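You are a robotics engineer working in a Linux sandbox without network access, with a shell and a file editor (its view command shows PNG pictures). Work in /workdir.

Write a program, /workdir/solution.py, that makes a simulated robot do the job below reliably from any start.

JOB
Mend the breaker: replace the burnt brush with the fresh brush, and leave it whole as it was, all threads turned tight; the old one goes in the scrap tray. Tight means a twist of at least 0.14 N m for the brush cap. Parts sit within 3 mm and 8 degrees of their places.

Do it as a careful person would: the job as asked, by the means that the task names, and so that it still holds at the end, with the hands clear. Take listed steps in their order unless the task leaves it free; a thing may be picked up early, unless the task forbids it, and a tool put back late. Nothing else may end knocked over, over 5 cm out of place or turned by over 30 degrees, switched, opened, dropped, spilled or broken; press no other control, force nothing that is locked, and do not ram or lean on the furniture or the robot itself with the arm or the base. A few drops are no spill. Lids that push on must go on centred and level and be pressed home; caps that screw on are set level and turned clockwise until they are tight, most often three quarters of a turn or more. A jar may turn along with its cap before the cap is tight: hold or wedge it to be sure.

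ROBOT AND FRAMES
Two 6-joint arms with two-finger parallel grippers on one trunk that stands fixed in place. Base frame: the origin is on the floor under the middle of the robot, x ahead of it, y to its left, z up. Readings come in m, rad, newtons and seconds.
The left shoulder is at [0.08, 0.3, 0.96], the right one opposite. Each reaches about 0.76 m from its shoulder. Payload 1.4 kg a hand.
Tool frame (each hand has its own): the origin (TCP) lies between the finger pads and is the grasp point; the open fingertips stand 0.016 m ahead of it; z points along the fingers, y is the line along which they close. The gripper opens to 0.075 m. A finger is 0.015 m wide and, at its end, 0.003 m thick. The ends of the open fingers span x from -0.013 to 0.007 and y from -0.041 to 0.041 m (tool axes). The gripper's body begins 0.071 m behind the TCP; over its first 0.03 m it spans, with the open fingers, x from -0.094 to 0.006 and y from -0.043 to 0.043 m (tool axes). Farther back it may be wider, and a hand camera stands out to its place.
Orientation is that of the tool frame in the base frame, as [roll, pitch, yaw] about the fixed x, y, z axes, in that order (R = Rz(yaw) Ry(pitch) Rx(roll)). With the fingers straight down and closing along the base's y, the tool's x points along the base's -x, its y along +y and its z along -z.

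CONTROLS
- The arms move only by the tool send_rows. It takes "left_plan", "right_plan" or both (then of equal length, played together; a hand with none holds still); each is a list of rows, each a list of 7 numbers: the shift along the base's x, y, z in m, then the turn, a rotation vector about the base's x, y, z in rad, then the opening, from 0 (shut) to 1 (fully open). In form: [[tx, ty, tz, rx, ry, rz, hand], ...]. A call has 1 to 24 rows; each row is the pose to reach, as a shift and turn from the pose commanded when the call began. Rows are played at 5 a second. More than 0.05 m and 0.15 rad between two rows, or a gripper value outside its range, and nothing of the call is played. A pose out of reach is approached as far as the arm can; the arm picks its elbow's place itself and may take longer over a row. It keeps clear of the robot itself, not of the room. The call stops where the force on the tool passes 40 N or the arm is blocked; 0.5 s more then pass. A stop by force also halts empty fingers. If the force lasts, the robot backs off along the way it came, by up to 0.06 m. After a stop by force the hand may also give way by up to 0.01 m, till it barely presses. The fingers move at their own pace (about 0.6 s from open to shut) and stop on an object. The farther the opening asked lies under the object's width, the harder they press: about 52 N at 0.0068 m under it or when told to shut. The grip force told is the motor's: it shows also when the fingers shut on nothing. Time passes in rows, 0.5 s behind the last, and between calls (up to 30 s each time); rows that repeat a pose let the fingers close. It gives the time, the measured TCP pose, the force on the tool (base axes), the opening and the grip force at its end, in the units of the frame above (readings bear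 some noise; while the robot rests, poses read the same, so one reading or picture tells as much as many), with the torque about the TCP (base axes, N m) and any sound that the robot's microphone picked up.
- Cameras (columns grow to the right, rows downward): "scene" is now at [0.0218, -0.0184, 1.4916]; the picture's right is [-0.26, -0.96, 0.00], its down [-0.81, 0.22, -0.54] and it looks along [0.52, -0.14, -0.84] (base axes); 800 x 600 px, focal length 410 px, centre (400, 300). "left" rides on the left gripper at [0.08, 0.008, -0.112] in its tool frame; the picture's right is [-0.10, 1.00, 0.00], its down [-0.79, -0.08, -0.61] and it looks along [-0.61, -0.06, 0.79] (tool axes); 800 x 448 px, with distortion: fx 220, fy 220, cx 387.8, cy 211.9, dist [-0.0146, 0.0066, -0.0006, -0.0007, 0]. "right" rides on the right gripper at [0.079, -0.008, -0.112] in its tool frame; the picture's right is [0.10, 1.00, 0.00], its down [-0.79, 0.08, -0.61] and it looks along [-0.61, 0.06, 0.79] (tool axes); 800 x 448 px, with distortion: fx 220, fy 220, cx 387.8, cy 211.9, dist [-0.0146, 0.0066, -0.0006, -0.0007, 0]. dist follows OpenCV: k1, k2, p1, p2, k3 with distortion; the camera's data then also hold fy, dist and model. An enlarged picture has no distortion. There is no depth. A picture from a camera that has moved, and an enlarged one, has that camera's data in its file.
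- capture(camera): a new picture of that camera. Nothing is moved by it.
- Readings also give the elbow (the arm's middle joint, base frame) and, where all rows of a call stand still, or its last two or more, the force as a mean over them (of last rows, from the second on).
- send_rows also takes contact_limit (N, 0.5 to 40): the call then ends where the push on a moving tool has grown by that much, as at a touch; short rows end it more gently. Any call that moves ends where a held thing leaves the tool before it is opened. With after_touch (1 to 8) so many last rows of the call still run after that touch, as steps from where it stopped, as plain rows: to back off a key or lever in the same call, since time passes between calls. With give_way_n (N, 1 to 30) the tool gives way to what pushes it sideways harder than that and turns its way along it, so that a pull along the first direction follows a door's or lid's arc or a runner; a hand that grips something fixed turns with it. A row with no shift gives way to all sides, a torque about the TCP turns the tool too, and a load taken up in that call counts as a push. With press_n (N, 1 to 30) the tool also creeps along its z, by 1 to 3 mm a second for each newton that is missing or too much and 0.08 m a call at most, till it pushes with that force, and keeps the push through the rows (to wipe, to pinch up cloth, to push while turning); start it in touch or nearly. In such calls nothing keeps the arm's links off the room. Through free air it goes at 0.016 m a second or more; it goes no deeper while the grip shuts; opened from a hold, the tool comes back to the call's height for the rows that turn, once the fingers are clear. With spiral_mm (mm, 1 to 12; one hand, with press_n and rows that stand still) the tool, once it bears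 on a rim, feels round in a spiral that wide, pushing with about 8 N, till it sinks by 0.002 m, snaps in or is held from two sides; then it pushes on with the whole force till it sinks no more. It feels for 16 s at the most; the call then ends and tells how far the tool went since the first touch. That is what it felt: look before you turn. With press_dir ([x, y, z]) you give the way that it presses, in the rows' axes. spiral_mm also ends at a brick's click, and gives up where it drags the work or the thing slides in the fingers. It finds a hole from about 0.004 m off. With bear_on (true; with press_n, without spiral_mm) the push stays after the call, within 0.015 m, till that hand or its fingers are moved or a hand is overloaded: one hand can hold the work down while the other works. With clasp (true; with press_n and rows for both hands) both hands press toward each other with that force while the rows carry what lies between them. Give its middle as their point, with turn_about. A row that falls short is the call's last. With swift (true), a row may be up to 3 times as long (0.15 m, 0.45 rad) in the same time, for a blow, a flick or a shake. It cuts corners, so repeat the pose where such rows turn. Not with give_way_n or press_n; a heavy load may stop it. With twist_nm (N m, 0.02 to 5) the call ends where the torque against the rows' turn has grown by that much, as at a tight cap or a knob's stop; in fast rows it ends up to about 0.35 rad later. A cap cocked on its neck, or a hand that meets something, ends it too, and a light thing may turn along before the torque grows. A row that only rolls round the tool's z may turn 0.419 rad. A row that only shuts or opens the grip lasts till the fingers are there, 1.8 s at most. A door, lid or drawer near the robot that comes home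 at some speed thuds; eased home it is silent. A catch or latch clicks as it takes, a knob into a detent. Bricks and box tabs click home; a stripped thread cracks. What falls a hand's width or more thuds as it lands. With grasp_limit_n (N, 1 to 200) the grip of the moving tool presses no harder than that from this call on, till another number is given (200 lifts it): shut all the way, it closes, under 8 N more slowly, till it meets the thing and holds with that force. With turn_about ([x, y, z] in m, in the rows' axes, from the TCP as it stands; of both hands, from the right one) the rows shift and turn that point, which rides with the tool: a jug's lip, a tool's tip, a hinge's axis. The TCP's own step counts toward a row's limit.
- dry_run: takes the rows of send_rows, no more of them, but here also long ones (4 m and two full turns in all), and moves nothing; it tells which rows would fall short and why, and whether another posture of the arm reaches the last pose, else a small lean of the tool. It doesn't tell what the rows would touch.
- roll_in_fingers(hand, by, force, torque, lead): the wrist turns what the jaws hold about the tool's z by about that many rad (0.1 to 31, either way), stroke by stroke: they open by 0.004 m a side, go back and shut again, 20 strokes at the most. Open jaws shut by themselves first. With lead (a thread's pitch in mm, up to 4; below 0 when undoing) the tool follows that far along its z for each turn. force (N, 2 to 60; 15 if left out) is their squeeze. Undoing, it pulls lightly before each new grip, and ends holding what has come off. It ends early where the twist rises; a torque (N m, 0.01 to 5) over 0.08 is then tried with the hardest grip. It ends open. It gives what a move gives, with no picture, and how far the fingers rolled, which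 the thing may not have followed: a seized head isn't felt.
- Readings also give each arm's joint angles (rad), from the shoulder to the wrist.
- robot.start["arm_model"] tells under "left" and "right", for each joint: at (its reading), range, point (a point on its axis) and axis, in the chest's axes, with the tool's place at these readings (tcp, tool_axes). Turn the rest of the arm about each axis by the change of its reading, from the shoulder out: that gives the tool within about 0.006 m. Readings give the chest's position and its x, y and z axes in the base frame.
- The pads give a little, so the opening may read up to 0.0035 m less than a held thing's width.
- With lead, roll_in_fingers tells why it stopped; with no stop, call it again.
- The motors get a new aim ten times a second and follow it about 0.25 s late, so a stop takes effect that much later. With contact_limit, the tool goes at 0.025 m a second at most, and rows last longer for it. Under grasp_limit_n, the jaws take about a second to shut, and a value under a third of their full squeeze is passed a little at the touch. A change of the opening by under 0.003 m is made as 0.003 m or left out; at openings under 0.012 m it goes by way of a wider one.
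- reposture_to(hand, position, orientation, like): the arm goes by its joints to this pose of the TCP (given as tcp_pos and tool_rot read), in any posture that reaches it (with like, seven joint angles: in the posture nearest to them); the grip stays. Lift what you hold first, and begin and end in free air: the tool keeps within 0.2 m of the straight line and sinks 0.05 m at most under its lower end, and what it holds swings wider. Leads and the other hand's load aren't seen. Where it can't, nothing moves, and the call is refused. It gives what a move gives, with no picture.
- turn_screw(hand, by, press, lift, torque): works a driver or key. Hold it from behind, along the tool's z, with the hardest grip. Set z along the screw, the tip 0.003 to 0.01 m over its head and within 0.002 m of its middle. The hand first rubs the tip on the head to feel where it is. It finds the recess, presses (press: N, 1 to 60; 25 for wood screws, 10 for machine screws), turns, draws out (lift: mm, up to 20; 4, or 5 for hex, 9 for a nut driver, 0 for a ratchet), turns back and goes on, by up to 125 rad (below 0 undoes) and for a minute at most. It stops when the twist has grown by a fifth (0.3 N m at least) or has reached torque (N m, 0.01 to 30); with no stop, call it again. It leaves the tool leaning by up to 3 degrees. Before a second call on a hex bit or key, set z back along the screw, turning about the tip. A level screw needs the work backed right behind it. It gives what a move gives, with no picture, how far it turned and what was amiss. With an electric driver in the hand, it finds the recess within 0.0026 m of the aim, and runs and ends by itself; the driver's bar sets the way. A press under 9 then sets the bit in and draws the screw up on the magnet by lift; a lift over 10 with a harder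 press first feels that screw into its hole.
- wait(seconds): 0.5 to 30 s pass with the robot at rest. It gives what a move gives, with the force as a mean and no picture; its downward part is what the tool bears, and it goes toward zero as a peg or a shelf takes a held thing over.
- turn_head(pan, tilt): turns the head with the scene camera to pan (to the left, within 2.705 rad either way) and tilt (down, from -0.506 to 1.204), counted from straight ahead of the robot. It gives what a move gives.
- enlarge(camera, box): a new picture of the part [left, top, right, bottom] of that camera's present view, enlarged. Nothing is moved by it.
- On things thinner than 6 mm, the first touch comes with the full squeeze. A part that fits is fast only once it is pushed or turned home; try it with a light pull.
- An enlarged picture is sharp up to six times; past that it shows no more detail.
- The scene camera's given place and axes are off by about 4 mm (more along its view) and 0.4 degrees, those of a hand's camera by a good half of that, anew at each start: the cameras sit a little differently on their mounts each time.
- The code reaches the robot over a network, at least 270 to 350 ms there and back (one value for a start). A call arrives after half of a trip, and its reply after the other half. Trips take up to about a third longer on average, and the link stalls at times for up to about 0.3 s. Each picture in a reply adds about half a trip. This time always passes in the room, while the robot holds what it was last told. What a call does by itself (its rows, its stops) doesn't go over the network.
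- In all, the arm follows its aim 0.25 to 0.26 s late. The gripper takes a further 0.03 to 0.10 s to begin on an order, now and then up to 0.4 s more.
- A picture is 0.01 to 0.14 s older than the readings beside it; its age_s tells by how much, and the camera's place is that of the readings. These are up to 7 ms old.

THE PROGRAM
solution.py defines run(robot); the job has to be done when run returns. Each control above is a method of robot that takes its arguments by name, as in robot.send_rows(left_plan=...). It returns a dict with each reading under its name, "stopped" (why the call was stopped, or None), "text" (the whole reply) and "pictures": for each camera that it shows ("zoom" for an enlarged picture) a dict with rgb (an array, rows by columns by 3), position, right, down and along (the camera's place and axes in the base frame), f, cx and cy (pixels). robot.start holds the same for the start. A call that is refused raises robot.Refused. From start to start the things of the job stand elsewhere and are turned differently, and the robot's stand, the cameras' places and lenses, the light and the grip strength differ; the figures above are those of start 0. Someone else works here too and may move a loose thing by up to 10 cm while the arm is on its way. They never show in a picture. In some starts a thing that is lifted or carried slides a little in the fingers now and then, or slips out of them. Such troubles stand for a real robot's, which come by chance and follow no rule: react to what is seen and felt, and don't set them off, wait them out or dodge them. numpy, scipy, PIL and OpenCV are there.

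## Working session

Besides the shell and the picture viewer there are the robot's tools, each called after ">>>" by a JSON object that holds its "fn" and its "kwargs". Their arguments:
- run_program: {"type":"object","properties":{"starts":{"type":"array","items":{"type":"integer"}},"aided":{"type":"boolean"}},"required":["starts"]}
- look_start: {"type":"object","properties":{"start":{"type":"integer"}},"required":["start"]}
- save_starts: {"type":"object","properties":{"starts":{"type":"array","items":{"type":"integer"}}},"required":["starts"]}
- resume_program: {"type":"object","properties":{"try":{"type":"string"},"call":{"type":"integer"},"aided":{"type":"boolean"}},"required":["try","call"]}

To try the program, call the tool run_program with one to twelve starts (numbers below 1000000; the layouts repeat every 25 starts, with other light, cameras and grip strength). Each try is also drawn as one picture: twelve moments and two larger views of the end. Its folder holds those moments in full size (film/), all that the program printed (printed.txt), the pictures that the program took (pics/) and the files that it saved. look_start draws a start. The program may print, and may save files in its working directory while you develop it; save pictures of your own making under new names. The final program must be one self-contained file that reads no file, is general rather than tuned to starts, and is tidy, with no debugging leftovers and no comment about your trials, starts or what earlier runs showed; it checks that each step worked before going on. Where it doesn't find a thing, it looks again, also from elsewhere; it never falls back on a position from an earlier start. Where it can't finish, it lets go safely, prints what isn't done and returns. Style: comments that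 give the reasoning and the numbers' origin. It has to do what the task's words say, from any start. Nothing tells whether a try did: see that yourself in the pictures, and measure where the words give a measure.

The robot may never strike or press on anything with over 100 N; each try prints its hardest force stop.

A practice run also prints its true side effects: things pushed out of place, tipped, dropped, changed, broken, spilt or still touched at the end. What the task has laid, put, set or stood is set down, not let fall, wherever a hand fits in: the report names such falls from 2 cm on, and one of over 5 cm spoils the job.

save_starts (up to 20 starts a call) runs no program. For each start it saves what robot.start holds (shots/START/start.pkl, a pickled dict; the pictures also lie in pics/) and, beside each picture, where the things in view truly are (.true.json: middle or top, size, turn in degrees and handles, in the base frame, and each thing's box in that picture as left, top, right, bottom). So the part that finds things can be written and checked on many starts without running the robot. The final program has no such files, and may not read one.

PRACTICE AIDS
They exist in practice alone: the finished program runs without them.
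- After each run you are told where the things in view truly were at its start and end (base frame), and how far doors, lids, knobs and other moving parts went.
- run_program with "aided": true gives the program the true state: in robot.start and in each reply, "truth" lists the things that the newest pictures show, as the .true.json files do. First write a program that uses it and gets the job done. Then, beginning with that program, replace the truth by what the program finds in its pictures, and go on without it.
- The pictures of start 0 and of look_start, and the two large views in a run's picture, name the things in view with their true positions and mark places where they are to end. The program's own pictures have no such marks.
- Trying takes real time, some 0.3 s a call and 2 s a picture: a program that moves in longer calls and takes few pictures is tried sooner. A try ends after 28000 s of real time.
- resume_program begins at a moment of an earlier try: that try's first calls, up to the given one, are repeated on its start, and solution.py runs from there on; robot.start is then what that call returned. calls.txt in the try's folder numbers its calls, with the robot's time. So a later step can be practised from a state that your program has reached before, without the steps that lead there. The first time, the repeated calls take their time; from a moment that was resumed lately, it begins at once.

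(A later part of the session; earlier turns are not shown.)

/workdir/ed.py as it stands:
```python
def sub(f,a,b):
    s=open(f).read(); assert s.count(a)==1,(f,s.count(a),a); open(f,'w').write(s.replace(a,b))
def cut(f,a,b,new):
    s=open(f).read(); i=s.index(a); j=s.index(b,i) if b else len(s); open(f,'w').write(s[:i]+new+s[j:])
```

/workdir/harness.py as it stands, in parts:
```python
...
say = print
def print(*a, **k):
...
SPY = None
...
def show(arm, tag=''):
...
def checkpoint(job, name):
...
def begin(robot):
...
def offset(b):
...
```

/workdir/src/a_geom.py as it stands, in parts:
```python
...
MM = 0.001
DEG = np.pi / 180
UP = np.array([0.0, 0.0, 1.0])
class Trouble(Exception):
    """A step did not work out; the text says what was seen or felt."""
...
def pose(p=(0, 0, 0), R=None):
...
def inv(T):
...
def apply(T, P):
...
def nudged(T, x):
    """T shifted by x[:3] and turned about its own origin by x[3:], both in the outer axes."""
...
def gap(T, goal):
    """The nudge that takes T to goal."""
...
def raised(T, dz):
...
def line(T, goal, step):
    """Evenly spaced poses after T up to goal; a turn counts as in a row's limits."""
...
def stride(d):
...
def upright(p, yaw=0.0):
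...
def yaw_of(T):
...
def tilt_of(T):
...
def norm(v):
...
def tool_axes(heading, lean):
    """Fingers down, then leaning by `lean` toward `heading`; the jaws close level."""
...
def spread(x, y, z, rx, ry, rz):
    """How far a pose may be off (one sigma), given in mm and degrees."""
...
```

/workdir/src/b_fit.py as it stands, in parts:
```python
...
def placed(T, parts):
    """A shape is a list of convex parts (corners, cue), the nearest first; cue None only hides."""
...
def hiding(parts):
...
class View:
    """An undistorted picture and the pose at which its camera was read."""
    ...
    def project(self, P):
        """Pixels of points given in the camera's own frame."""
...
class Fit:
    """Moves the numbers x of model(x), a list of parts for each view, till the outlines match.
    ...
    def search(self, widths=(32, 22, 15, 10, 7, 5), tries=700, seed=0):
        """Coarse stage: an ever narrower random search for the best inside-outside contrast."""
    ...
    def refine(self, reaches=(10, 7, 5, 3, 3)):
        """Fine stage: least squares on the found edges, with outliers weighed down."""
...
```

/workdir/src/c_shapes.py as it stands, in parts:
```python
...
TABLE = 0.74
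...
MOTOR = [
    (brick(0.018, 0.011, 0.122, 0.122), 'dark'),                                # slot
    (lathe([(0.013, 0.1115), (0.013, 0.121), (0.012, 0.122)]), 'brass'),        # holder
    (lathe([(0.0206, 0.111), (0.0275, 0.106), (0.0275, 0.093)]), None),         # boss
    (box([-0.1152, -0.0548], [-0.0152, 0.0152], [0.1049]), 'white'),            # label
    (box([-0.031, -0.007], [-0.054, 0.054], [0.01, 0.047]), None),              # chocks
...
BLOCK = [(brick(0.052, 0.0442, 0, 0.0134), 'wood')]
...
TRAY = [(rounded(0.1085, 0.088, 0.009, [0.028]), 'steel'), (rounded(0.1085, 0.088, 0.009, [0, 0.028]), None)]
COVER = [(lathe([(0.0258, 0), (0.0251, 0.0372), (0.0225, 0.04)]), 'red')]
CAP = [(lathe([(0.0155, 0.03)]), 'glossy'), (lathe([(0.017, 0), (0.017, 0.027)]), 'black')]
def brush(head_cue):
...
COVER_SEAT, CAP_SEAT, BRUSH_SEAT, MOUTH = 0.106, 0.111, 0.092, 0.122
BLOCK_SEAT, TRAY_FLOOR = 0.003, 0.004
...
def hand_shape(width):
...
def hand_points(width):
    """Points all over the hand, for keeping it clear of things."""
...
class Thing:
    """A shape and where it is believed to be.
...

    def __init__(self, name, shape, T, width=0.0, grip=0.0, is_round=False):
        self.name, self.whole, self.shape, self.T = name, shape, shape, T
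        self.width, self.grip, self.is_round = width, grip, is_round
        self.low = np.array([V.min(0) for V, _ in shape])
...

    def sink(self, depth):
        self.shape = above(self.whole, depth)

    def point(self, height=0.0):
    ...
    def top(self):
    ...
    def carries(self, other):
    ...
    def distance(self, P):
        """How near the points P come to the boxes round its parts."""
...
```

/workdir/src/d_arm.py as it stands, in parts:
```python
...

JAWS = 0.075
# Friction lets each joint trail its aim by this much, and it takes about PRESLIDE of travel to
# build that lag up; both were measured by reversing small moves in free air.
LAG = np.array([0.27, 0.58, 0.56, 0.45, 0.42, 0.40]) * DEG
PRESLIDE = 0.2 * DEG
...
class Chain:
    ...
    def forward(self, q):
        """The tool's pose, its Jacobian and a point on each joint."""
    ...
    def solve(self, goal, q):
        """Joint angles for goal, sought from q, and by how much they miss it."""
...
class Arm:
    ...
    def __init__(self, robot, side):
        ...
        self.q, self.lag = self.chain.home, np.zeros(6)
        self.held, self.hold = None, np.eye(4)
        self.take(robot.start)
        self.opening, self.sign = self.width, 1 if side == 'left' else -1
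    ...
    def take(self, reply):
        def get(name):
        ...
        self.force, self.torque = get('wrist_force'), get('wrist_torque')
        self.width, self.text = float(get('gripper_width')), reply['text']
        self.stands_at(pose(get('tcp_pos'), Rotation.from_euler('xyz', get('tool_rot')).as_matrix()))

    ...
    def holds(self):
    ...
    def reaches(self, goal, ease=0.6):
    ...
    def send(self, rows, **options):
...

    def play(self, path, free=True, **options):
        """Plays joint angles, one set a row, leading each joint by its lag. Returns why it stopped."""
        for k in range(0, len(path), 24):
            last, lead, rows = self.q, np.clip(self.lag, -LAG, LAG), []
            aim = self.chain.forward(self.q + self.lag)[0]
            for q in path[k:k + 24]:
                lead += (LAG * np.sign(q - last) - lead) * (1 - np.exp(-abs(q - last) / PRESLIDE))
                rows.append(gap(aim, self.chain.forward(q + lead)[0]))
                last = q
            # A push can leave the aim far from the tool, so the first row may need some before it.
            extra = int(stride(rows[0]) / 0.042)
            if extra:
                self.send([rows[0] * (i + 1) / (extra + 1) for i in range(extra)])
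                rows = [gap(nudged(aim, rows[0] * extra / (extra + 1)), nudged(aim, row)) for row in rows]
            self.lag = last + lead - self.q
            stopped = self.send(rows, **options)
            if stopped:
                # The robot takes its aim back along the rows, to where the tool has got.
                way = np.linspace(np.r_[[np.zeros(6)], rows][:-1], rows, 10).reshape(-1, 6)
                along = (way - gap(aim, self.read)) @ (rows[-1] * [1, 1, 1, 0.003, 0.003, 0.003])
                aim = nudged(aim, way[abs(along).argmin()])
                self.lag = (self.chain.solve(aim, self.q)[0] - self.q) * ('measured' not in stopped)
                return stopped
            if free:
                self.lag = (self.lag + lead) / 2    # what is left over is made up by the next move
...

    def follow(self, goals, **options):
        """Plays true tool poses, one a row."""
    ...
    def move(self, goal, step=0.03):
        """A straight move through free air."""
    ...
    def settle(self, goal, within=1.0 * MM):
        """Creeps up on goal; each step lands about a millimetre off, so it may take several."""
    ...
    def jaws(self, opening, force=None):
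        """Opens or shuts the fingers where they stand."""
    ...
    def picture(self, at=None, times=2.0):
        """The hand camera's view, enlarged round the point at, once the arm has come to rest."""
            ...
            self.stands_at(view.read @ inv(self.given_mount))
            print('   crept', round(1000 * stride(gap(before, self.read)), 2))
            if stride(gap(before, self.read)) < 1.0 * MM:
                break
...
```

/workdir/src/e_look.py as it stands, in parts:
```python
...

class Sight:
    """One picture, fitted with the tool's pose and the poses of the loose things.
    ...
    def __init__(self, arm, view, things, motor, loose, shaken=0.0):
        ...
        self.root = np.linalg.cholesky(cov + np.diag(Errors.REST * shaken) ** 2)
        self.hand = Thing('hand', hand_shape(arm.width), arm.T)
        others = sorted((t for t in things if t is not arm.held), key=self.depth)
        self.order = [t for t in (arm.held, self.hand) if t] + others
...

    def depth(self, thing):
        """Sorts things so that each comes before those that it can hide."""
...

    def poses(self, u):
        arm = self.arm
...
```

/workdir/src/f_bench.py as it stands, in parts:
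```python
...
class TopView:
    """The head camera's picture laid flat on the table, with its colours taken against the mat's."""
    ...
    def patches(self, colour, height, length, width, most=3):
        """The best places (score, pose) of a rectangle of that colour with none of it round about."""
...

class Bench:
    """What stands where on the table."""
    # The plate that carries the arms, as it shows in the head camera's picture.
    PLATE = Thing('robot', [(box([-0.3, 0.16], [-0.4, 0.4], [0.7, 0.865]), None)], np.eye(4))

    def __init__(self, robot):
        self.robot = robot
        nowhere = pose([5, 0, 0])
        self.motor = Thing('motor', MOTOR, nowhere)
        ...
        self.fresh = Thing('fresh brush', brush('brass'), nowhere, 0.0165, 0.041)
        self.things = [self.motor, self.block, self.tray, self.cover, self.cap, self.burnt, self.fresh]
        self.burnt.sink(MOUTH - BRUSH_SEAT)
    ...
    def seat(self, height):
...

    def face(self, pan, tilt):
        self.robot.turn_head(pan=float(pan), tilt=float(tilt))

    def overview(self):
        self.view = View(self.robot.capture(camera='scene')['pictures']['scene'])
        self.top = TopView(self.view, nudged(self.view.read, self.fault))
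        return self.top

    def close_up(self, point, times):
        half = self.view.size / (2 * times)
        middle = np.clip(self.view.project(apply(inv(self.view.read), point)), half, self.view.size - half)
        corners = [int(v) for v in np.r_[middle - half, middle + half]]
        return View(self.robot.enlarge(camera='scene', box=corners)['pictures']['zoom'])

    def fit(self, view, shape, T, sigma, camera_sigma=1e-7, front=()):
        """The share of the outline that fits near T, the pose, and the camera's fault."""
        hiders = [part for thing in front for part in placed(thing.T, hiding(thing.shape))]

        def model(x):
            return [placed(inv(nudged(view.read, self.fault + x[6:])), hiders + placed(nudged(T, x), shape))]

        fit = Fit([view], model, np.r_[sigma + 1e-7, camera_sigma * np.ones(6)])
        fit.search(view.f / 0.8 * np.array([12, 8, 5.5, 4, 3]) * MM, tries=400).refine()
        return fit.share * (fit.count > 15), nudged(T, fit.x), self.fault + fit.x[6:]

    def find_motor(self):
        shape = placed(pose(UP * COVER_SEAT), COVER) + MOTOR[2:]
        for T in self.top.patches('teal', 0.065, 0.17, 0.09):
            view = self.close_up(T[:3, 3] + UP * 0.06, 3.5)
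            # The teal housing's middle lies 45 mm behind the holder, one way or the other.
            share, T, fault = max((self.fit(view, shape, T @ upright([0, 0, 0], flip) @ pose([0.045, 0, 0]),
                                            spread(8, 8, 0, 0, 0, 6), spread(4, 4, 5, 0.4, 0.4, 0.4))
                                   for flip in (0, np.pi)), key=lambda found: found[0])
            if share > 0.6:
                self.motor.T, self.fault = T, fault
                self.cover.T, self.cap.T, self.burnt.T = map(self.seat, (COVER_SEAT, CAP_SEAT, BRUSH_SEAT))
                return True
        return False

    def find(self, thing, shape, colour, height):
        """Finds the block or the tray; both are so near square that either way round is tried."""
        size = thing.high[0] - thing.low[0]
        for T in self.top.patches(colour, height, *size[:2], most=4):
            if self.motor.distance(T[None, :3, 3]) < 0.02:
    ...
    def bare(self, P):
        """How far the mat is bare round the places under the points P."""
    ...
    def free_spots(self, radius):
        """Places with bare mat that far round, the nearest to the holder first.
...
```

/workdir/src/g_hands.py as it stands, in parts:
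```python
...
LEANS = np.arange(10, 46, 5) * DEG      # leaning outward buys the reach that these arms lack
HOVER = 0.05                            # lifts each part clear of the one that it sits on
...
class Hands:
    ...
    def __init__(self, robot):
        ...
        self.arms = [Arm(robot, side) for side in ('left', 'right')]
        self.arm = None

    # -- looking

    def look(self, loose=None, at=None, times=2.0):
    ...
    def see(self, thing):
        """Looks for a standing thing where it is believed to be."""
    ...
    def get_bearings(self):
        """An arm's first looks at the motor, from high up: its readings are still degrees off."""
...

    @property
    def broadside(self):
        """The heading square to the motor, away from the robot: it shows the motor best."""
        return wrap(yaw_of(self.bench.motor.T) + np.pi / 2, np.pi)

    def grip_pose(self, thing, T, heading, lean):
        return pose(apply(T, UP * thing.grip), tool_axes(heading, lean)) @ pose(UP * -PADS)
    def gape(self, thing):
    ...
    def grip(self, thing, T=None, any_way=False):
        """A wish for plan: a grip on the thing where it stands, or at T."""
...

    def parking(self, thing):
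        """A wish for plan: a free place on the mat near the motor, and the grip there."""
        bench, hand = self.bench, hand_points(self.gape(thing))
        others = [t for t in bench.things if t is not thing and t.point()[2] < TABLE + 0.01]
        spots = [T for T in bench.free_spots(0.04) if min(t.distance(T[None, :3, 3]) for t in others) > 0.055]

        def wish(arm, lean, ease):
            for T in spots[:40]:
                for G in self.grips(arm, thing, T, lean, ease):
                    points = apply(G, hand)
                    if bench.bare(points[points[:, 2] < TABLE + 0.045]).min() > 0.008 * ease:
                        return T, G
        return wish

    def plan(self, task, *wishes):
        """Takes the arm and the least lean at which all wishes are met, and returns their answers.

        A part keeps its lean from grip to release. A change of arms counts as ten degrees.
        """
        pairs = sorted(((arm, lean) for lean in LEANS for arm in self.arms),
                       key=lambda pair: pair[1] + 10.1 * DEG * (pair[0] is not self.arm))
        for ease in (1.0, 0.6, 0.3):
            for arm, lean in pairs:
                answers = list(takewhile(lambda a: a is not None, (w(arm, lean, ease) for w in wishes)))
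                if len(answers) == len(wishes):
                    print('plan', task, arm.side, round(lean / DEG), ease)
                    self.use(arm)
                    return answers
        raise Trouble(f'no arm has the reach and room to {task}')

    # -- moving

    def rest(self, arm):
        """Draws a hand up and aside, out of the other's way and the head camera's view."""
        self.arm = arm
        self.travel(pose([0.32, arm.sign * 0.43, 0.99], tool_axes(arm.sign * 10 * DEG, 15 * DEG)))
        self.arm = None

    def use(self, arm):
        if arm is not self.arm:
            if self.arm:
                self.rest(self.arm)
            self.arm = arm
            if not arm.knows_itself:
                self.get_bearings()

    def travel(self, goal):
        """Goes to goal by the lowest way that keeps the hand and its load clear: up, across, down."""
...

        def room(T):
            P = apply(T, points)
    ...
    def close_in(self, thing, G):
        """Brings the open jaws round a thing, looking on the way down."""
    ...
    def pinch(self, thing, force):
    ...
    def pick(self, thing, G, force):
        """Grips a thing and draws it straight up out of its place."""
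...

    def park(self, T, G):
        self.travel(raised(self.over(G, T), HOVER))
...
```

```bash
cd /workdir; cat > scan.py <<'E'
import sys,re,glob,numpy as np
for d in sorted(glob.glob('runs/'+sys.argv[1]+'*')):
    try: L=open(d+'/log.txt').read().split('\n')
    except: L=open(d+'/printed.txt').read().split('\n')
    for l in L:
        if any(k in l for k in ('MOVED','FAILED','thud','crack','held thing','TROUBLE','unsound XX')) or ('stopped' in l and 'as much as was asked' not in l and 'torque grew' not in l): print(d[5:],l[:170])
        m=re.search(r' (\w+) moved \[(.*?)\]\[(.*?)\]',l)
        if m:
            a=np.array(m[2].split(),float); r=np.array(m[3].split(),float)
            if np.linalg.norm(a)>float(sys.argv[2]) or np.linalg.norm(r[:2])>4: print(d[5:],l.split()[0],l[l.index('q=') if 'q=' in l else 0:][:14],l[m.start():][:130])
E
python3 scan.py 028 3.5; python3 scan.py 026 4;python3 scan.py 025 4
```

```text
028_start11 [28] q=0.99 try 0/1  cover moved [-0.4  3.8  1.4][-0.3 -0.1  0.1] vs truth [-0.1  3.7  2.3] tilt 0.3/1 yaw -161/-161.0
028_start12     stopped = self.send(rows, **options)
028_start13     stopped = self.send(rows, **options)
028_start15     stopped = self.send(rows, **options)
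028_start16     stopped = self.send(rows, **options)
028_start19    [179] LOOK FAILED ['motor:164/0.91 cap:85/0.00', 'motor:163/0.91 cap:82/0.05', 'motor:165/0.92 cap:82/0.05', 'motor:163/0.91 cap:59/0.32', 'motor:163/0.93 cap:86/0.00'
028_start26     stopped = self.send(rows, **options)
026_start0 [189]    [189] look   cap moved [5.  5.2 0. ][ 0. -0. -0.] vs truth [ 0.9 -0.4  0. ] tilt 0.0/0 yaw 169/-112.0
026_start10 [143]    [143] look   cap moved [2.8 1.2 4.5][ 1.1 -1.  -0.1] vs truth [-0.2  1.8  1.1] tilt 1.9/2 yaw -72/-1.0
026_start3 [29]    [29] look l  cover moved [-1.   3.9 -1.5][0.6 0.3 0. ] vs truth [-0.9  0.6 -0.1] tilt 0.4/0 yaw -151/-151.0
026_start3 [125]    [125] look   cap moved [4.2 1.7 5.4][ 1.2 -0.9 -0.2] vs truth [ 0.3  1.3 -0.3] tilt 1.8/2 yaw -101/-39.0
026_start7 [29]    [29] look l  cover moved [ 2.5  1.  -5.2][2.7 1.1 0.1] vs truth [ 0.1 -0.2  2.4] tilt 2.9/1 yaw -151/-152.0
026_start7 [192]    [192] look   brush moved [-13.5  -5.9 -12. ][-1.8  5.3  0.1] vs truth [-4.4 -0.4 -3.6] tilt 4.1/0 yaw 99/-81.0
026_start7 [194]    [194] look   brush moved [15.1  4.8  5.8][  2.7 -14.2  -0.6] vs truth [ 1.3 -0.1 -5.6] tilt 13.4/4 yaw 99/-81.0
026_start7 [219]    [219] look   brush moved [4.1 2.2 5.1][ 0.7 -0.8 -0.2] vs truth [ 3.8  2.3 -3.5] tilt 7.0/5 yaw 99/-80.0
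026_start8 [135]    [135] look   cap moved [-1.6  0.1  3.8][ 0.  -0.4 -0.3] vs truth [ 0.  -1.6  0.4] tilt 1.6/2 yaw 159/-139.0
025_start1 [132]    [132] look   cap moved [ 0.4 -2.1  3.5][-0.7 -0.4 -0.2] vs truth [ 0.7 -2.9 -0.3] tilt 1.3/1 yaw 159/-139.0
025_start2 [146]    [146] look   cap moved [-0.4 -4.8  8. ][-1.4 -1.3 -0.2] vs truth [ 0.2 -2.   0.7] tilt 2.2/2 yaw 179/-108.0
```

```bash
cd /workdir; for d in runs/028_start*; do grep -B1 -A1 snap $d/log.txt | grep press | tail -1; done; grep -h lowered runs/028*/log.txt | cut -c1-40 | tr '\n' ';'; cp -r src src_v1; python3 - <<'E'
from ed import *
# ---- arm: rows are subdivided where needed
cut('src/d_arm.py','    def play(self','    def follow','''    def play(self, path, free=True, **options):
        """Plays joint angles, one set a row, leading each joint by its lag. Returns why it stopped."""
        last, lead = self.q, np.clip(self.lag, -LAG, LAG)
        aims = [self.chain.forward(self.q + self.lag)[0]]
        for q in path:
            lead += (LAG * np.sign(q - last) - lead) * (1 - np.exp(-abs(q - last) / PRESLIDE))
            aims += line(aims[-1], self.chain.forward(q + lead)[0], LONGEST_ROW)
            last = q
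        for k in range(0, len(aims) - 1, 24):
            rows = [gap(aims[k], aim) for aim in aims[k:k + 25]]
            stopped = self.send(rows[1:], **options)
            if stopped:
                # The robot takes its aim back along the rows, to where the tool has got.
                way = np.linspace(rows[:-1], rows[1:], 10).reshape(-1, 6)
                along = (way - gap(aims[k], self.read)) @ (rows[-1] * [1, 1, 1, 0.003, 0.003, 0.003])
                aim = nudged(aims[k], way[abs(along).argmin()])
                self.lag = (self.chain.solve(aim, self.q)[0] - self.q) * ('measured' not in stopped)
                return stopped
        self.lag = last + lead - self.q
        if free:
            self.lag = (self.lag + lead) / 2    # what is left over is made up by the next move
        return None

''')
sub('src/d_arm.py','JAWS = 0.075\n','JAWS = 0.075\nLONGEST_ROW = 0.043     # a row may take 0.05 m and 0.15 rad\n')
sub('src/d_arm.py',"        self.width, self.text = float(get('gripper_width')), reply['text']\n","        self.width = float(get('gripper_width'))\n        self.snapped = self.snapped or 'snap' in reply['text']\n")
sub('src/d_arm.py',"self.held, self.hold = None, np.eye(4)\n","self.held, self.hold, self.snapped = None, np.eye(4), False\n")
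sub('src/d_arm.py',"            print('   crept', round(1000 * stride(gap(before, self.read)), 2))\n            if stride(gap(before, self.read)) < 1.0 * MM:","            if stride(gap(before, self.read)) < 1.5 * MM:")
# ---- order of things
cut('src/e_look.py','    def depth','    def poses','')
sub('src/e_look.py',"others = sorted((t for t in things if t is not arm.held), key=self.depth)","others = nearest_first([t for t in things if t is not arm.held], motor, arm.T @ arm.mount)")
sub('src/e_look.py',"class Sight:",'''def nearest_first(things, motor, camera):
    """Sorts things so that each comes before those that it can hide."""
    def depth(thing):
        eye, middle = apply(inv(motor.T), [camera[:3, 3], thing.point()])[:, :2]
        edge = np.clip(middle, motor.corners[0, :2], motor.corners[-1, :2])
        behind_motor = (eye - edge) @ (middle - edge) < 0
        return 1 if thing is motor else 2 * behind_motor, norm(middle - eye) - 2 * thing.top()

    return sorted(things, key=depth)


class Sight:''')
# ---- bench
cut('src/f_bench.py','    def face(','    def room(','''    def overview(self):
        self.view = View(self.robot.capture(camera='scene')['pictures']['scene'])
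        self.top = TopView(self.view, nudged(self.view.read, self.fault))

    def close_up(self, point, times):
        half = self.view.size / (2 * times)
        middle = np.clip(self.view.project(apply(inv(self.view.read), point)), half, self.view.size - half)
        corners = [int(v) for v in np.r_[middle - half, middle + half]]
        return View(self.robot.enlarge(camera='scene', box=corners)['pictures']['zoom'])

    def fit(self, view, shape, T, sigma, camera_sigma=1e-7, front=()):
        """The share of the outline that fits near T, the pose, and the camera's fault."""
        hiders = [part for thing in front for part in placed(thing.T, hiding(thing.shape))]

        def model(x):
            return [placed(inv(nudged(view.read, self.fault + x[6:])), hiders + placed(nudged(T, x), shape))]

        fit = Fit([view], model, np.r_[sigma + 1e-7, camera_sigma * np.ones(6)])
        fit.search(view.f / 0.8 * np.array([12, 8, 5.5, 4, 3]) * MM, tries=400).refine()
        return fit.share * (fit.count > 15), nudged(T, fit.x), self.fault + fit.x[6:]

    def find_motor(self):
        shape = placed(pose(UP * COVER_SEAT), COVER) + MOTOR[2:]
        for T in self.top.patches('teal', 0.065, 0.17, 0.09):
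            view = self.close_up(T[:3, 3] + UP * 0.06, 3.5)
            # The teal housing's middle lies 45 mm behind the holder, one way or the other.
            share, T, fault = max((self.fit(view, shape, T @ upright([0, 0, 0], flip) @ pose([0.045, 0, 0]),
                                            spread(8, 8, 0, 0, 0, 6), HEAD_FAULT)
                                   for flip in (0, np.pi)), key=lambda found: found[0])
            if share > 0.6:
                self.motor.T, self.fault = T, fault
                self.cover.T, self.cap.T, self.burnt.T = map(self.seat, (COVER_SEAT, CAP_SEAT, BRUSH_SEAT))
                return True
        return False

    def align(self):
        """Corrects the head camera's pose by the motor, which stays where it was found."""
        front = [t for t in self.things if t is not self.motor and t.point()[0] < self.motor.point()[0] + 0.02]
        share, _, fault = self.fit(self.close_up(self.motor.point(0.06), 3.0), MOTOR[2:], self.motor.T,
                                   np.zeros(6), HEAD_FAULT, front)
        if share > 0.6:
            self.fault = fault
        return share > 0.6

    def find(self, thing):
        """Finds a thing that stands on the table: where it was, or at a patch of its colour."""
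        shape, believed = thing.shape, thing.T
        if thing is self.block:
            shape = placed(pose(UP * BLOCK_SEAT), self.fresh.shape) + shape
        size = (thing.high.max(0) - thing.low.min(0))[:2].round(3)
        places = self.top.patches(thing.colour, 0.7 * thing.height, *size, most=5)
        if thing.is_placed():
            places = [upright([*believed[:2, 3], TABLE], yaw_of(believed))] + places
        for T in places:
            thing.T = T
            if self.motor.distance(T[None, :3, 3]) > 0.01:
                view, order = self.close_up(T[:3, 3], 5.0), nearest_first(self.things, self.motor, self.view.read)
                # The block and the tray are so near square that either way round is tried.
                turns = [yaw_of(believed) - yaw_of(T)] if thing.is_round else [0, np.pi / 2]
                share, T, _ = max((self.fit(view, shape, T @ upright([0, 0, 0], turn),
                                            spread(5, 5, 0, 0, 0, 0 if thing.is_round else 10),
                                            front=order[:order.index(thing)]) for turn in turns),
                                  key=lambda found: found[0])
                print('   find', thing.name, round(share, 2), 1000 * T[:3, 3], 1000 * gap(believed, T)[:2])
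                if share > 0.6:
                    thing.T = T
                    return True
        thing.T = believed
        return False

    def survey(self, wanted):
        """Looks the table over, from further head poses if need be. Returns what it did not find."""
        for pan, tilt in ((0.1, 1.1), (0.45, 1.0), (-0.3, 1.0), (0.1, 0.85)):
            self.robot.turn_head(pan=pan, tilt=tilt)
            self.overview()
            if self.align() if self.motor.is_placed() else self.find_motor():
                wanted = [thing for thing in wanted if not self.find(thing)]
                if not wanted:
                    break
        return wanted

''')
sub('src/f_bench.py','class Bench:','''HEAD_FAULT = spread(4, 4, 5, 0.4, 0.4, 0.4)     # as the robot's description gives it


class Bench:''')
cut('src/f_bench.py','        nowhere = pose','        self.things =','''        self.motor = Thing('motor', MOTOR, 'teal')
        self.block = Thing('block', BLOCK, 'wood')
        self.tray = Thing('scrap tray', TRAY, 'grey')
        # The grips keep the fingertips 2 mm or more over whatever the part sits in.
        self.cover = Thing('cover', COVER, 'red', 0.0505, 0.019, is_round=True)
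        self.cap = Thing('cap', CAP, 'grey', 0.0335, 0.015, is_round=True)
        self.burnt = Thing('burnt brush', brush('glossy'), 'grey', 0.0165, 0.041)
        self.fresh = Thing('fresh brush', brush('brass'), 'grey', 0.0165, 0.041)
''')
sub('src/f_bench.py',"None)], np.eye(4))","None)], T=np.eye(4))")
sub('src/c_shapes.py',"""    def __init__(self, name, shape, T, width=0.0, grip=0.0, is_round=False):
        self.name, self.whole, self.shape, self.T = name, shape, shape, T
""","""    NOWHERE = pose([5, 0, 0])

    def __init__(self, name, shape, colour=None, width=0.0, grip=0.0, is_round=False, T=NOWHERE):
        self.name, self.whole, self.shape, self.colour, self.T = name, shape, shape, colour, T
""")
sub('src/c_shapes.py','''    """

    NOWHERE''','''    """
    NOWHERE''')
sub('src/c_shapes.py',"    def sink(self","    def is_placed(self):\n        return self.T[0, 3] < 2\n\n    def sink(self")
sub('src/e_look.py',"Thing('hand', hand_shape(arm.width), arm.T)","Thing('hand', hand_shape(arm.width), T=arm.T)")
# ---- hands
cut('src/g_hands.py','    def parking(','    def rest(','''    def parking(self, thing):
        """A wish for plan: a free place on the mat near the motor, and the grip there."""
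        bench, hand = self.bench, hand_points(self.gape(thing))
        others = [t for t in bench.things if t is not thing and t.point()[2] < TABLE + 0.01]
        spots = [T for T in bench.free_spots(0.04) if min(t.distance(T[None, :3, 3]) for t in others) > 0.055]

        def wish(arm, lean, ease):
            for T in spots[:40]:
                for G in self.grips(arm, thing, T, lean, ease, any_way=True):
                    points = apply(G, hand)
                    if bench.bare(points[points[:, 2] < TABLE + 0.045]).min() > 0.008 * ease:
                        return G, T
        return wish

    def plan(self, task, *wishes):
        """Takes the arm and the least lean at which all wishes are met, and returns their answers.

        A part keeps its lean from grip to release. A change of arms counts as ten degrees.
        """
        if self.load:
            pairs = [(self.arm, np.pi - tilt_of(self.arm.hold))]
        else:
            pairs = sorted(((arm, lean) for lean in LEANS for arm in self.arms),
                           key=lambda pair: pair[1] + 10.1 * DEG * (pair[0] is not self.arm))
        for ease in (1.0, 0.6, 0.3):
            for arm, lean in pairs:
                answers = list(takewhile(lambda a: a is not None, (w(arm, lean, ease) for w in wishes)))
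                if len(answers) == len(wishes):
                    print('plan', task, arm.side, round(lean / DEG), ease)
                    self.use(arm)
                    return answers
        raise Trouble(f'no arm has the reach and room to {task}')

    def fetch(self, thing, force, wish):
        """Gets a thing into a hand that can then meet the wish, and returns the wish's answer."""
        task = f'move the {thing.name}'
        if self.load:
            try:
                return self.plan(task, wish)[0]
            except Trouble:
                self.put_aside()
        answer, G = self.plan(task, wish, self.grip(thing))
        self.pick(thing, G, force)
        return answer

    # -- moving

''')
sub('src/g_hands.py','''    # -- looking
''','''    @property
    def load(self):
        return self.arm and self.arm.held

    # -- looking
''')
cut('src/g_hands.py','    def rest(','    def travel(','''    def rest(self, arm):
        """Draws a hand up and aside, out of the other's way and the head camera's view."""
        self.arm = arm
        goal = pose([0.32, arm.sign * 0.43, 0.99], tool_axes(arm.sign * 10 * DEG, 15 * DEG))
        if stride(gap(arm.T, goal)) > 0.02:
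            self.travel(goal)

    def use(self, arm):
        if arm is not self.arm:
            self.rest(self.arm)
            self.arm = arm
        if not arm.knows_itself:
            self.get_bearings()

''')
sub('src/g_hands.py','''        self.arm = None

    @property''','''        self.arm = self.arms[0]         # the working arm

    @property''')
sub('src/g_hands.py','return self.arm and self.arm.held','return self.arm.held')
cut('src/g_hands.py','    def park(',None,'''    def park(self, G, T):
        T = upright(T[:3, 3], yaw_of(G @ self.arm.hold))
        self.travel(raised(self.over(G, T), HOVER))
        self.set_down(G, T)

    def put_aside(self):
        self.park(*self.plan(f'set the {self.load.name} down', self.parking(self.load))[0])

    def back_off(self):
        """After a mishap: takes the strain off, opens an empty hand and lifts it clear."""
        arm = self.arm
        arm.follow([arm.T], free=False)
        if arm.held and not arm.holds():
            arm.held = None
        if not arm.held:
            arm.jaws(min(JAWS, max(arm.opening, arm.width + 0.016)))
        lifts = takewhile(lambda T: arm.reaches(T, 0.1), line(arm.T, raised(arm.T, HOVER), 0.008))
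        arm.follow(list(lifts))
''')
E
cat > src/h_job.py <<'E'


# ---------------------------------------------------------------- the job

CAP_RISE, PITCH = 0.005, 0.0017     # the cap rises that far over its three turns of thread
FIRM = 200                          # asks for the gripper's full squeeze


class Job(Hands):
    """Each step goes by where the parts are, so that it can be taken up again after a mishap."""

    def on_motor(self, thing):
        return thing is not self.load and self.bench.motor.carries(thing)

    # -- turning the cap

    def sweep(self, arm, lean, ease):
        """A wish for plan: the lean and the headings, up to 120 degrees, for turning the cap."""
        cap, T = self.bench.cap, self.bench.seat(CAP_SEAT)
        best, run = [], []
        for heading in self.broadside + DEG * np.arange(-80, 81, 10):
            works = self.works(arm, cap, T, self.grip_pose(cap, T, heading, lean), ease)
            run = run + [heading] if works else []
            best = max(best, run, key=len)
        best = best[max(len(best) - 13, 0) // 2:][:13]
        return (lean, best[0], best[-1]) if len(best) > 9 * ease else None

    @property
    def rise(self):
        return np.clip(self.bench.cap.point()[2] - TABLE - CAP_SEAT, 0, CAP_RISE)

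    def turn(self, lean, start, end, lift=0.0, step=6 * DEG):
        """Tool poses that turn the cap about its own axis."""
        cap, T = self.bench.cap, self.bench.seat(CAP_SEAT + self.rise + lift)
        headings = np.linspace(start, end, int(np.ceil(abs(end - start) / step - 1e-6)) + 1)
        return [self.grip_pose(cap, T, heading, lean) for heading in headings]

    def follow_thread(self, angle):
        self.bench.cap.T = self.bench.seat(CAP_SEAT + self.rise + PITCH * angle / (2 * np.pi))

    def regrip(self, lean, start, end, force, looking):
        """Lets the cap go at one heading and takes it again at another."""
        arm, cap = self.arm, self.bench.cap
        self.let_go(cap)
        if looking:
            self.see(cap)
        arm.follow(self.turn(lean, start, end, step=7 * DEG))
        if looking:
            self.see(cap)
        G = self.turn(lean, end, end)[0]
        if norm(gap(arm.T, G)[:3]) > 2.5 * MM:
            arm.settle(G, 2.5 * MM)
        self.pinch(cap, force)

    def is_tight(self, lean, now, middle):
        """Turns on by 30 degrees, twice, till the fingers slip on the cap.

        A running cap reads under 0.1 N m, the wrist's friction of 0.05 included; so a reading of
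        0.24 is well over the 0.14 asked for. A light squeeze slips before the thread can strip.
        """
        arm, force, proofs = self.arm, 20, 0
        while proofs < 2 and force < 40:
            self.regrip(lean, now, middle + 15 * DEG, force, looking=True)
            now = middle - 15 * DEG
            poses = self.turn(lean, middle + 15 * DEG, now, -0.003, 2 * DEG)
            arm.follow(poses[1:] + poses[-1:] * 3, free=False)
            print('twist', force, round(arm.torque[2], 2))
            if arm.torque[2] < 0.14:
                break
            proofs, force = (proofs + 1, force) if arm.torque[2] > 0.24 else (proofs, force + 4)
        return proofs == 2

    # -- the steps

    def take_cover_off(self):
        cover = self.bench.cover
        if self.load or self.on_motor(cover):
            self.park(*self.fetch(cover, 40, self.parking(cover)))

    def unscrew_cap(self):
        cap = self.bench.cap
        if self.on_motor(cap):
            (lean, first, last), _ = self.plan('unscrew the cap', self.sweep, self.parking(cap))
            arm, start = self.arm, (first + last) / 2
            self.close_in(cap, self.turn(lean, start, start)[0])
            self.pinch(cap, 40)
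            for stroke in range(int(30 / (last - first))):
                hold = inv(arm.T) @ cap.T
                self.follow_thread(last - start)
                poses = self.turn(lean, start, last)
                arm.follow(poses[1:], free=False)
                # A light pull, about 7 N, tells whether the thread still holds.
                arm.follow(line(poses[-1], raised(poses[-1], 0.014), 0.004), free=False)
                if (arm.T @ hold)[2, 3] > TABLE + CAP_SEAT + CAP_RISE + 0.005:
                    arm.held, arm.hold = cap, hold
                    arm.move(raised(poses[-1], 0.035), 0.008)
                    break
                arm.follow(poses[-1:], free=False)
                self.regrip(lean, last, first, 40, looking=stroke % 4 == 0)
                start = first
            else:
                raise Trouble('the cap does not come off')
        if self.load:
            self.put_aside()

    def scrap_burnt_brush(self):
        burnt, tray = self.bench.burnt, self.bench.tray
        G = self.fetch(burnt, FIRM, self.grip(burnt, raised(tray.T, TRAY_FLOOR), any_way=True))
        yaw = yaw_of(G @ self.arm.hold)
        self.travel(raised(self.over(G, upright(tray.point(TRAY_FLOOR), yaw)), HOVER))
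        if not self.see(tray):
            raise Trouble('the scrap tray is not where it was')
        self.set_down(G, upright(tray.point(TRAY_FLOOR), yaw))

    def fit_fresh_brush(self):
        fresh, T, depth = self.bench.fresh, self.bench.seat(BRUSH_SEAT), MOUTH - BRUSH_SEAT
        self.fit_on(self.fetch(fresh, FIRM, self.grip(fresh, T)), T, depth, depth, 0.005)
        self.let_go(fresh)
        fresh.T = T
        fresh.sink(depth)
        self.arm.move(raised(self.arm.T, 0.03))
        if not self.see(fresh) or fresh.point()[2] > T[2, 3] + 0.002:
            raise Trouble('the fresh brush is not seen down in its slot')

    def screw_cap_on(self):
        cap, T = self.bench.cap, self.bench.seat(CAP_SEAT)
        if self.on_motor(cap):
            (lean, last, first), = self.plan('screw the cap on', self.sweep)
            self.close_in(cap, self.turn(lean, (first + last) / 2, first)[0])
        else:
            lean, last, first = self.fetch(cap, 40, self.sweep)
            self.fit_on(self.grip_pose(cap, T, (first + last) / 2, lean), T, 0.026, MOUTH - CAP_SEAT, CAP_RISE + 0.003)
            self.let_go(cap)
            cap.T = raised(T, CAP_RISE)
        arm = self.arm
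        now = middle = (first + last) / 2
        for stroke in range(int(30 / (first - last))):
            self.regrip(lean, now, first, 20, looking=stroke % 4 == 0)
            # Aiming 3 mm low keeps a push of about 2 N on the thread.
            stopped = arm.follow(self.turn(lean, first, last, -0.003)[1:], free=False, twist_nm=0.2)
            now = first + gap(self.grip_pose(cap, T, first, lean), arm.T)[5]
            self.follow_thread(now - first)
            show(arm, f'stroke {stroke}')
            if stopped or arm.torque[2] > 0.2:
                if self.is_tight(lean, now, middle):
                    break
                now = middle - 15 * DEG
        else:
            raise Trouble('the cap does not come tight')
        arm.follow([arm.T], free=False)
        self.let_go(cap)
        arm.move(raised(arm.T, 0.035))
        if not self.see(cap):
            raise Trouble('the cap is not seen on the holder')
        if self.rise > 0.0015:
            self.unscrew_cap()
            raise Trouble('the cap came tight before it was down')

    def press_cover_on(self):
        cover, T = self.bench.cover, self.bench.seat(COVER_SEAT)

        def as_it_was(arm, lean, ease):
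            """The same grip at both places, so that the cover gets its old turn back."""
            grips = (T @ inv(cover.T) @ G for G in self.grips(arm, cover, cover.T, lean, ease))
            return next((G for G in grips if self.works(arm, cover, T, G, ease)), None)

        G = self.fetch(cover, 40, self.grip(cover, T))
        arm = self.arm
        arm.snapped = False
        self.fit_on(G, T, 0.036, CAP_SEAT - COVER_SEAT, 0.007)
        # The soft arm pushes with about 0.4 N for each millimetre that its aim lies below it.
        home, depth = self.over(G, T), 0.0
        while not arm.snapped and depth < 0.075:
            depth += 0.008
            arm.follow(line(raised(home, 0.008 - depth), raised(home, -depth), 0.002), free=False)
            print('press', depth, 1000 * (cover.point() - T[:3, 3]), arm.force)
        arm.follow(line(raised(home, -depth), home, 0.01), free=False)
        if not arm.snapped:
            raise Trouble('the cover does not snap home')
        self.let_go(cover)
        cover.T = T
        arm.move(raised(arm.T, HOVER))
        if not self.see(cover):
            raise Trouble('the cover is not seen on its seat')

    # -- the whole

    def look_round(self):
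        """Someone else works here too, so each step begins with a fresh look at all loose things."""
        bench = self.bench
        for arm in sorted(self.arms, key=lambda arm: arm is self.arm):
            self.rest(arm)
        if not bench.block.is_placed():
            bench.survey([bench.block])
            bench.fresh.T = raised(bench.block.T, BLOCK_SEAT)
        loose = [t for t in (bench.tray, bench.cover, bench.cap) if t is not self.load and not self.on_motor(t)]
        bench.survey(loose)
        for thing in bench.things:
            if not thing.is_placed():
                raise Trouble(f'the {thing.name} is not in view')

    def attempt(self, step):
        for _ in range(4):
            try:
                self.look_round()
                return step()
            except Trouble as trouble:
                last = trouble
                print('TROUBLE', trouble)
                self.back_off()
        raise last

    def steps(self):
        return [self.take_cover_off, self.unscrew_cap, self.scrap_burnt_brush,
                self.fit_fresh_brush, self.screw_cap_on, self.press_cover_on]
E
cat > body.py <<'E'
_survey=Bench.survey
def survey(b,w):
    first=not b.motor.is_placed(); r=_survey(b,w)
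    if first: offset(b)
    if r: print('NOT FOUND',[t.name for t in r])
    return r
Bench.survey=survey
def run(robot):
    job=Job(begin(robot)); b=job.bench
    try:
        for step in job.steps():
            job.attempt(step); checkpoint(job,step.__name__)
        job.rest(job.arm)
        b.overview()
        say('ALL DONE',SPY.n,SPY.clock)
    except Exception as e:
        print(traceback.format_exc()); say('FAILED',step.__name__,SPY.n,repr(e))
        for a in job.arms: show(a,'end')
        job.arm.picture()
        SPY.capture(camera='scene')
    say(*[l for l in open('log.txt') if any(k in l for k in ('TROUBLE','MOVED','NOT FOUND','thud'))][:8])
E
sh mk.sh; python3 -c "import solution"
```

```text
press 0.04800000000000001 [ 0.6  1.  -2.3] [-2.7  0.1 17.6]
press 0.041 [ 0.1 -0.5 -2.7] [-2.1  0.2 20.1]
press 0.034 [-0.2 -0.4 -0.9] [-2.  -0.3 17.7]
press 0.041 [ 0.4 -0.1 -1.2] [-0.4 -0.6 18.6]
press 0.041 [-0.8 -0.1 -1.1] [-2.1  0.9 19. ]
press 0.041 [-0.2 -0.2 -0.4] [-3.5 -2.1 15.6]
   lowered [-0.1 -0.1 -0.4] [3.  1.7 2.6;   lowered [0.2 0.8 4.2] [0.4 0.4 5.2];   lowered [0.3 0.1 1.5] [-0.1  0.2  0.8;   lowered [ 0.2 -0.9  0.5] [ 0.6  0.5 -;   lowered [ 0.2 -0.2  4.4] [-1.  -0.5 -;   lowered [1.1 0.7 1.6] [0.7 0.4 1.7];   lowered [ 0.7 -0.6  4. ] [-0.2 -0.4  ;   lowered [ 0.8 -0.2  0.1] [ 1.1 -0.1  ;   lowered [0.5 0.1 4.7] [-0.5 -0.1 -1.5;   lowered [-0.2 -0.1  1.3] [-2.2  1.5  ;   lowered [ 0.8 -0.4  0.8] [1.  1.1 0.7;   lowered [ 0.9 -0.1  4. ] [-0.3  0.7 -;   lowered [0.4 0.9 0.7] [-1.3  1.   3.4;   lowered [ 0.8 -0.3  4.2] [ 1.3 -0.4  ;   lowered [ 0.6  0.6 -0.5] [-0.3  0.   ;   lowered [ 0.7 -0.4  4.3] [-0.5  0.3  ;   lowered [-0.2 -0.2  1.8] [-1.2  0.7  ;   lowered [ 1.3 -0.6  1.9] [1.  1.4 0.6;   lowered [ 0.4 -0.6  4.5] [-1.4  0.4  ;   lowered [0.3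 0.3 2.2] [ 2.2 -1.2  2.7;   lowered [1.5 0.2 1.5] [1.8 0.7 0.3];   lowered [ 0.6 -0.8 -0.5] [-1.7  0.7  ;   lowered [ 0.7 -0.2  4.5] [-1.3 -0.1 -;   lowered [ 0.4  0.7 27.8] [-1.8 -1.6 -;   lowered [0.8 0.5 1.9] [-0.2 -0.1  0.4;   lowered [ 1.  -0.1  4.5] [-0.3 -0.2 -;   lowered [-0.7  0.9  2. ] [-1.2  0.7  ;   lowered [-2.  -0.4 10.7] [1.  1.9 0.1;   lowered [-0.6 -0.1  3.7] [ 0.  -0.2  ;   lowered [0.5 0.4 4.4] [-0.1  0.1  6.4;   lowered [2.1 1.5 5.6] [-0.4 -0.2  4.6;   lowered [-0.2 -0.3  1.9] [-1.4 -0.8  ;
```

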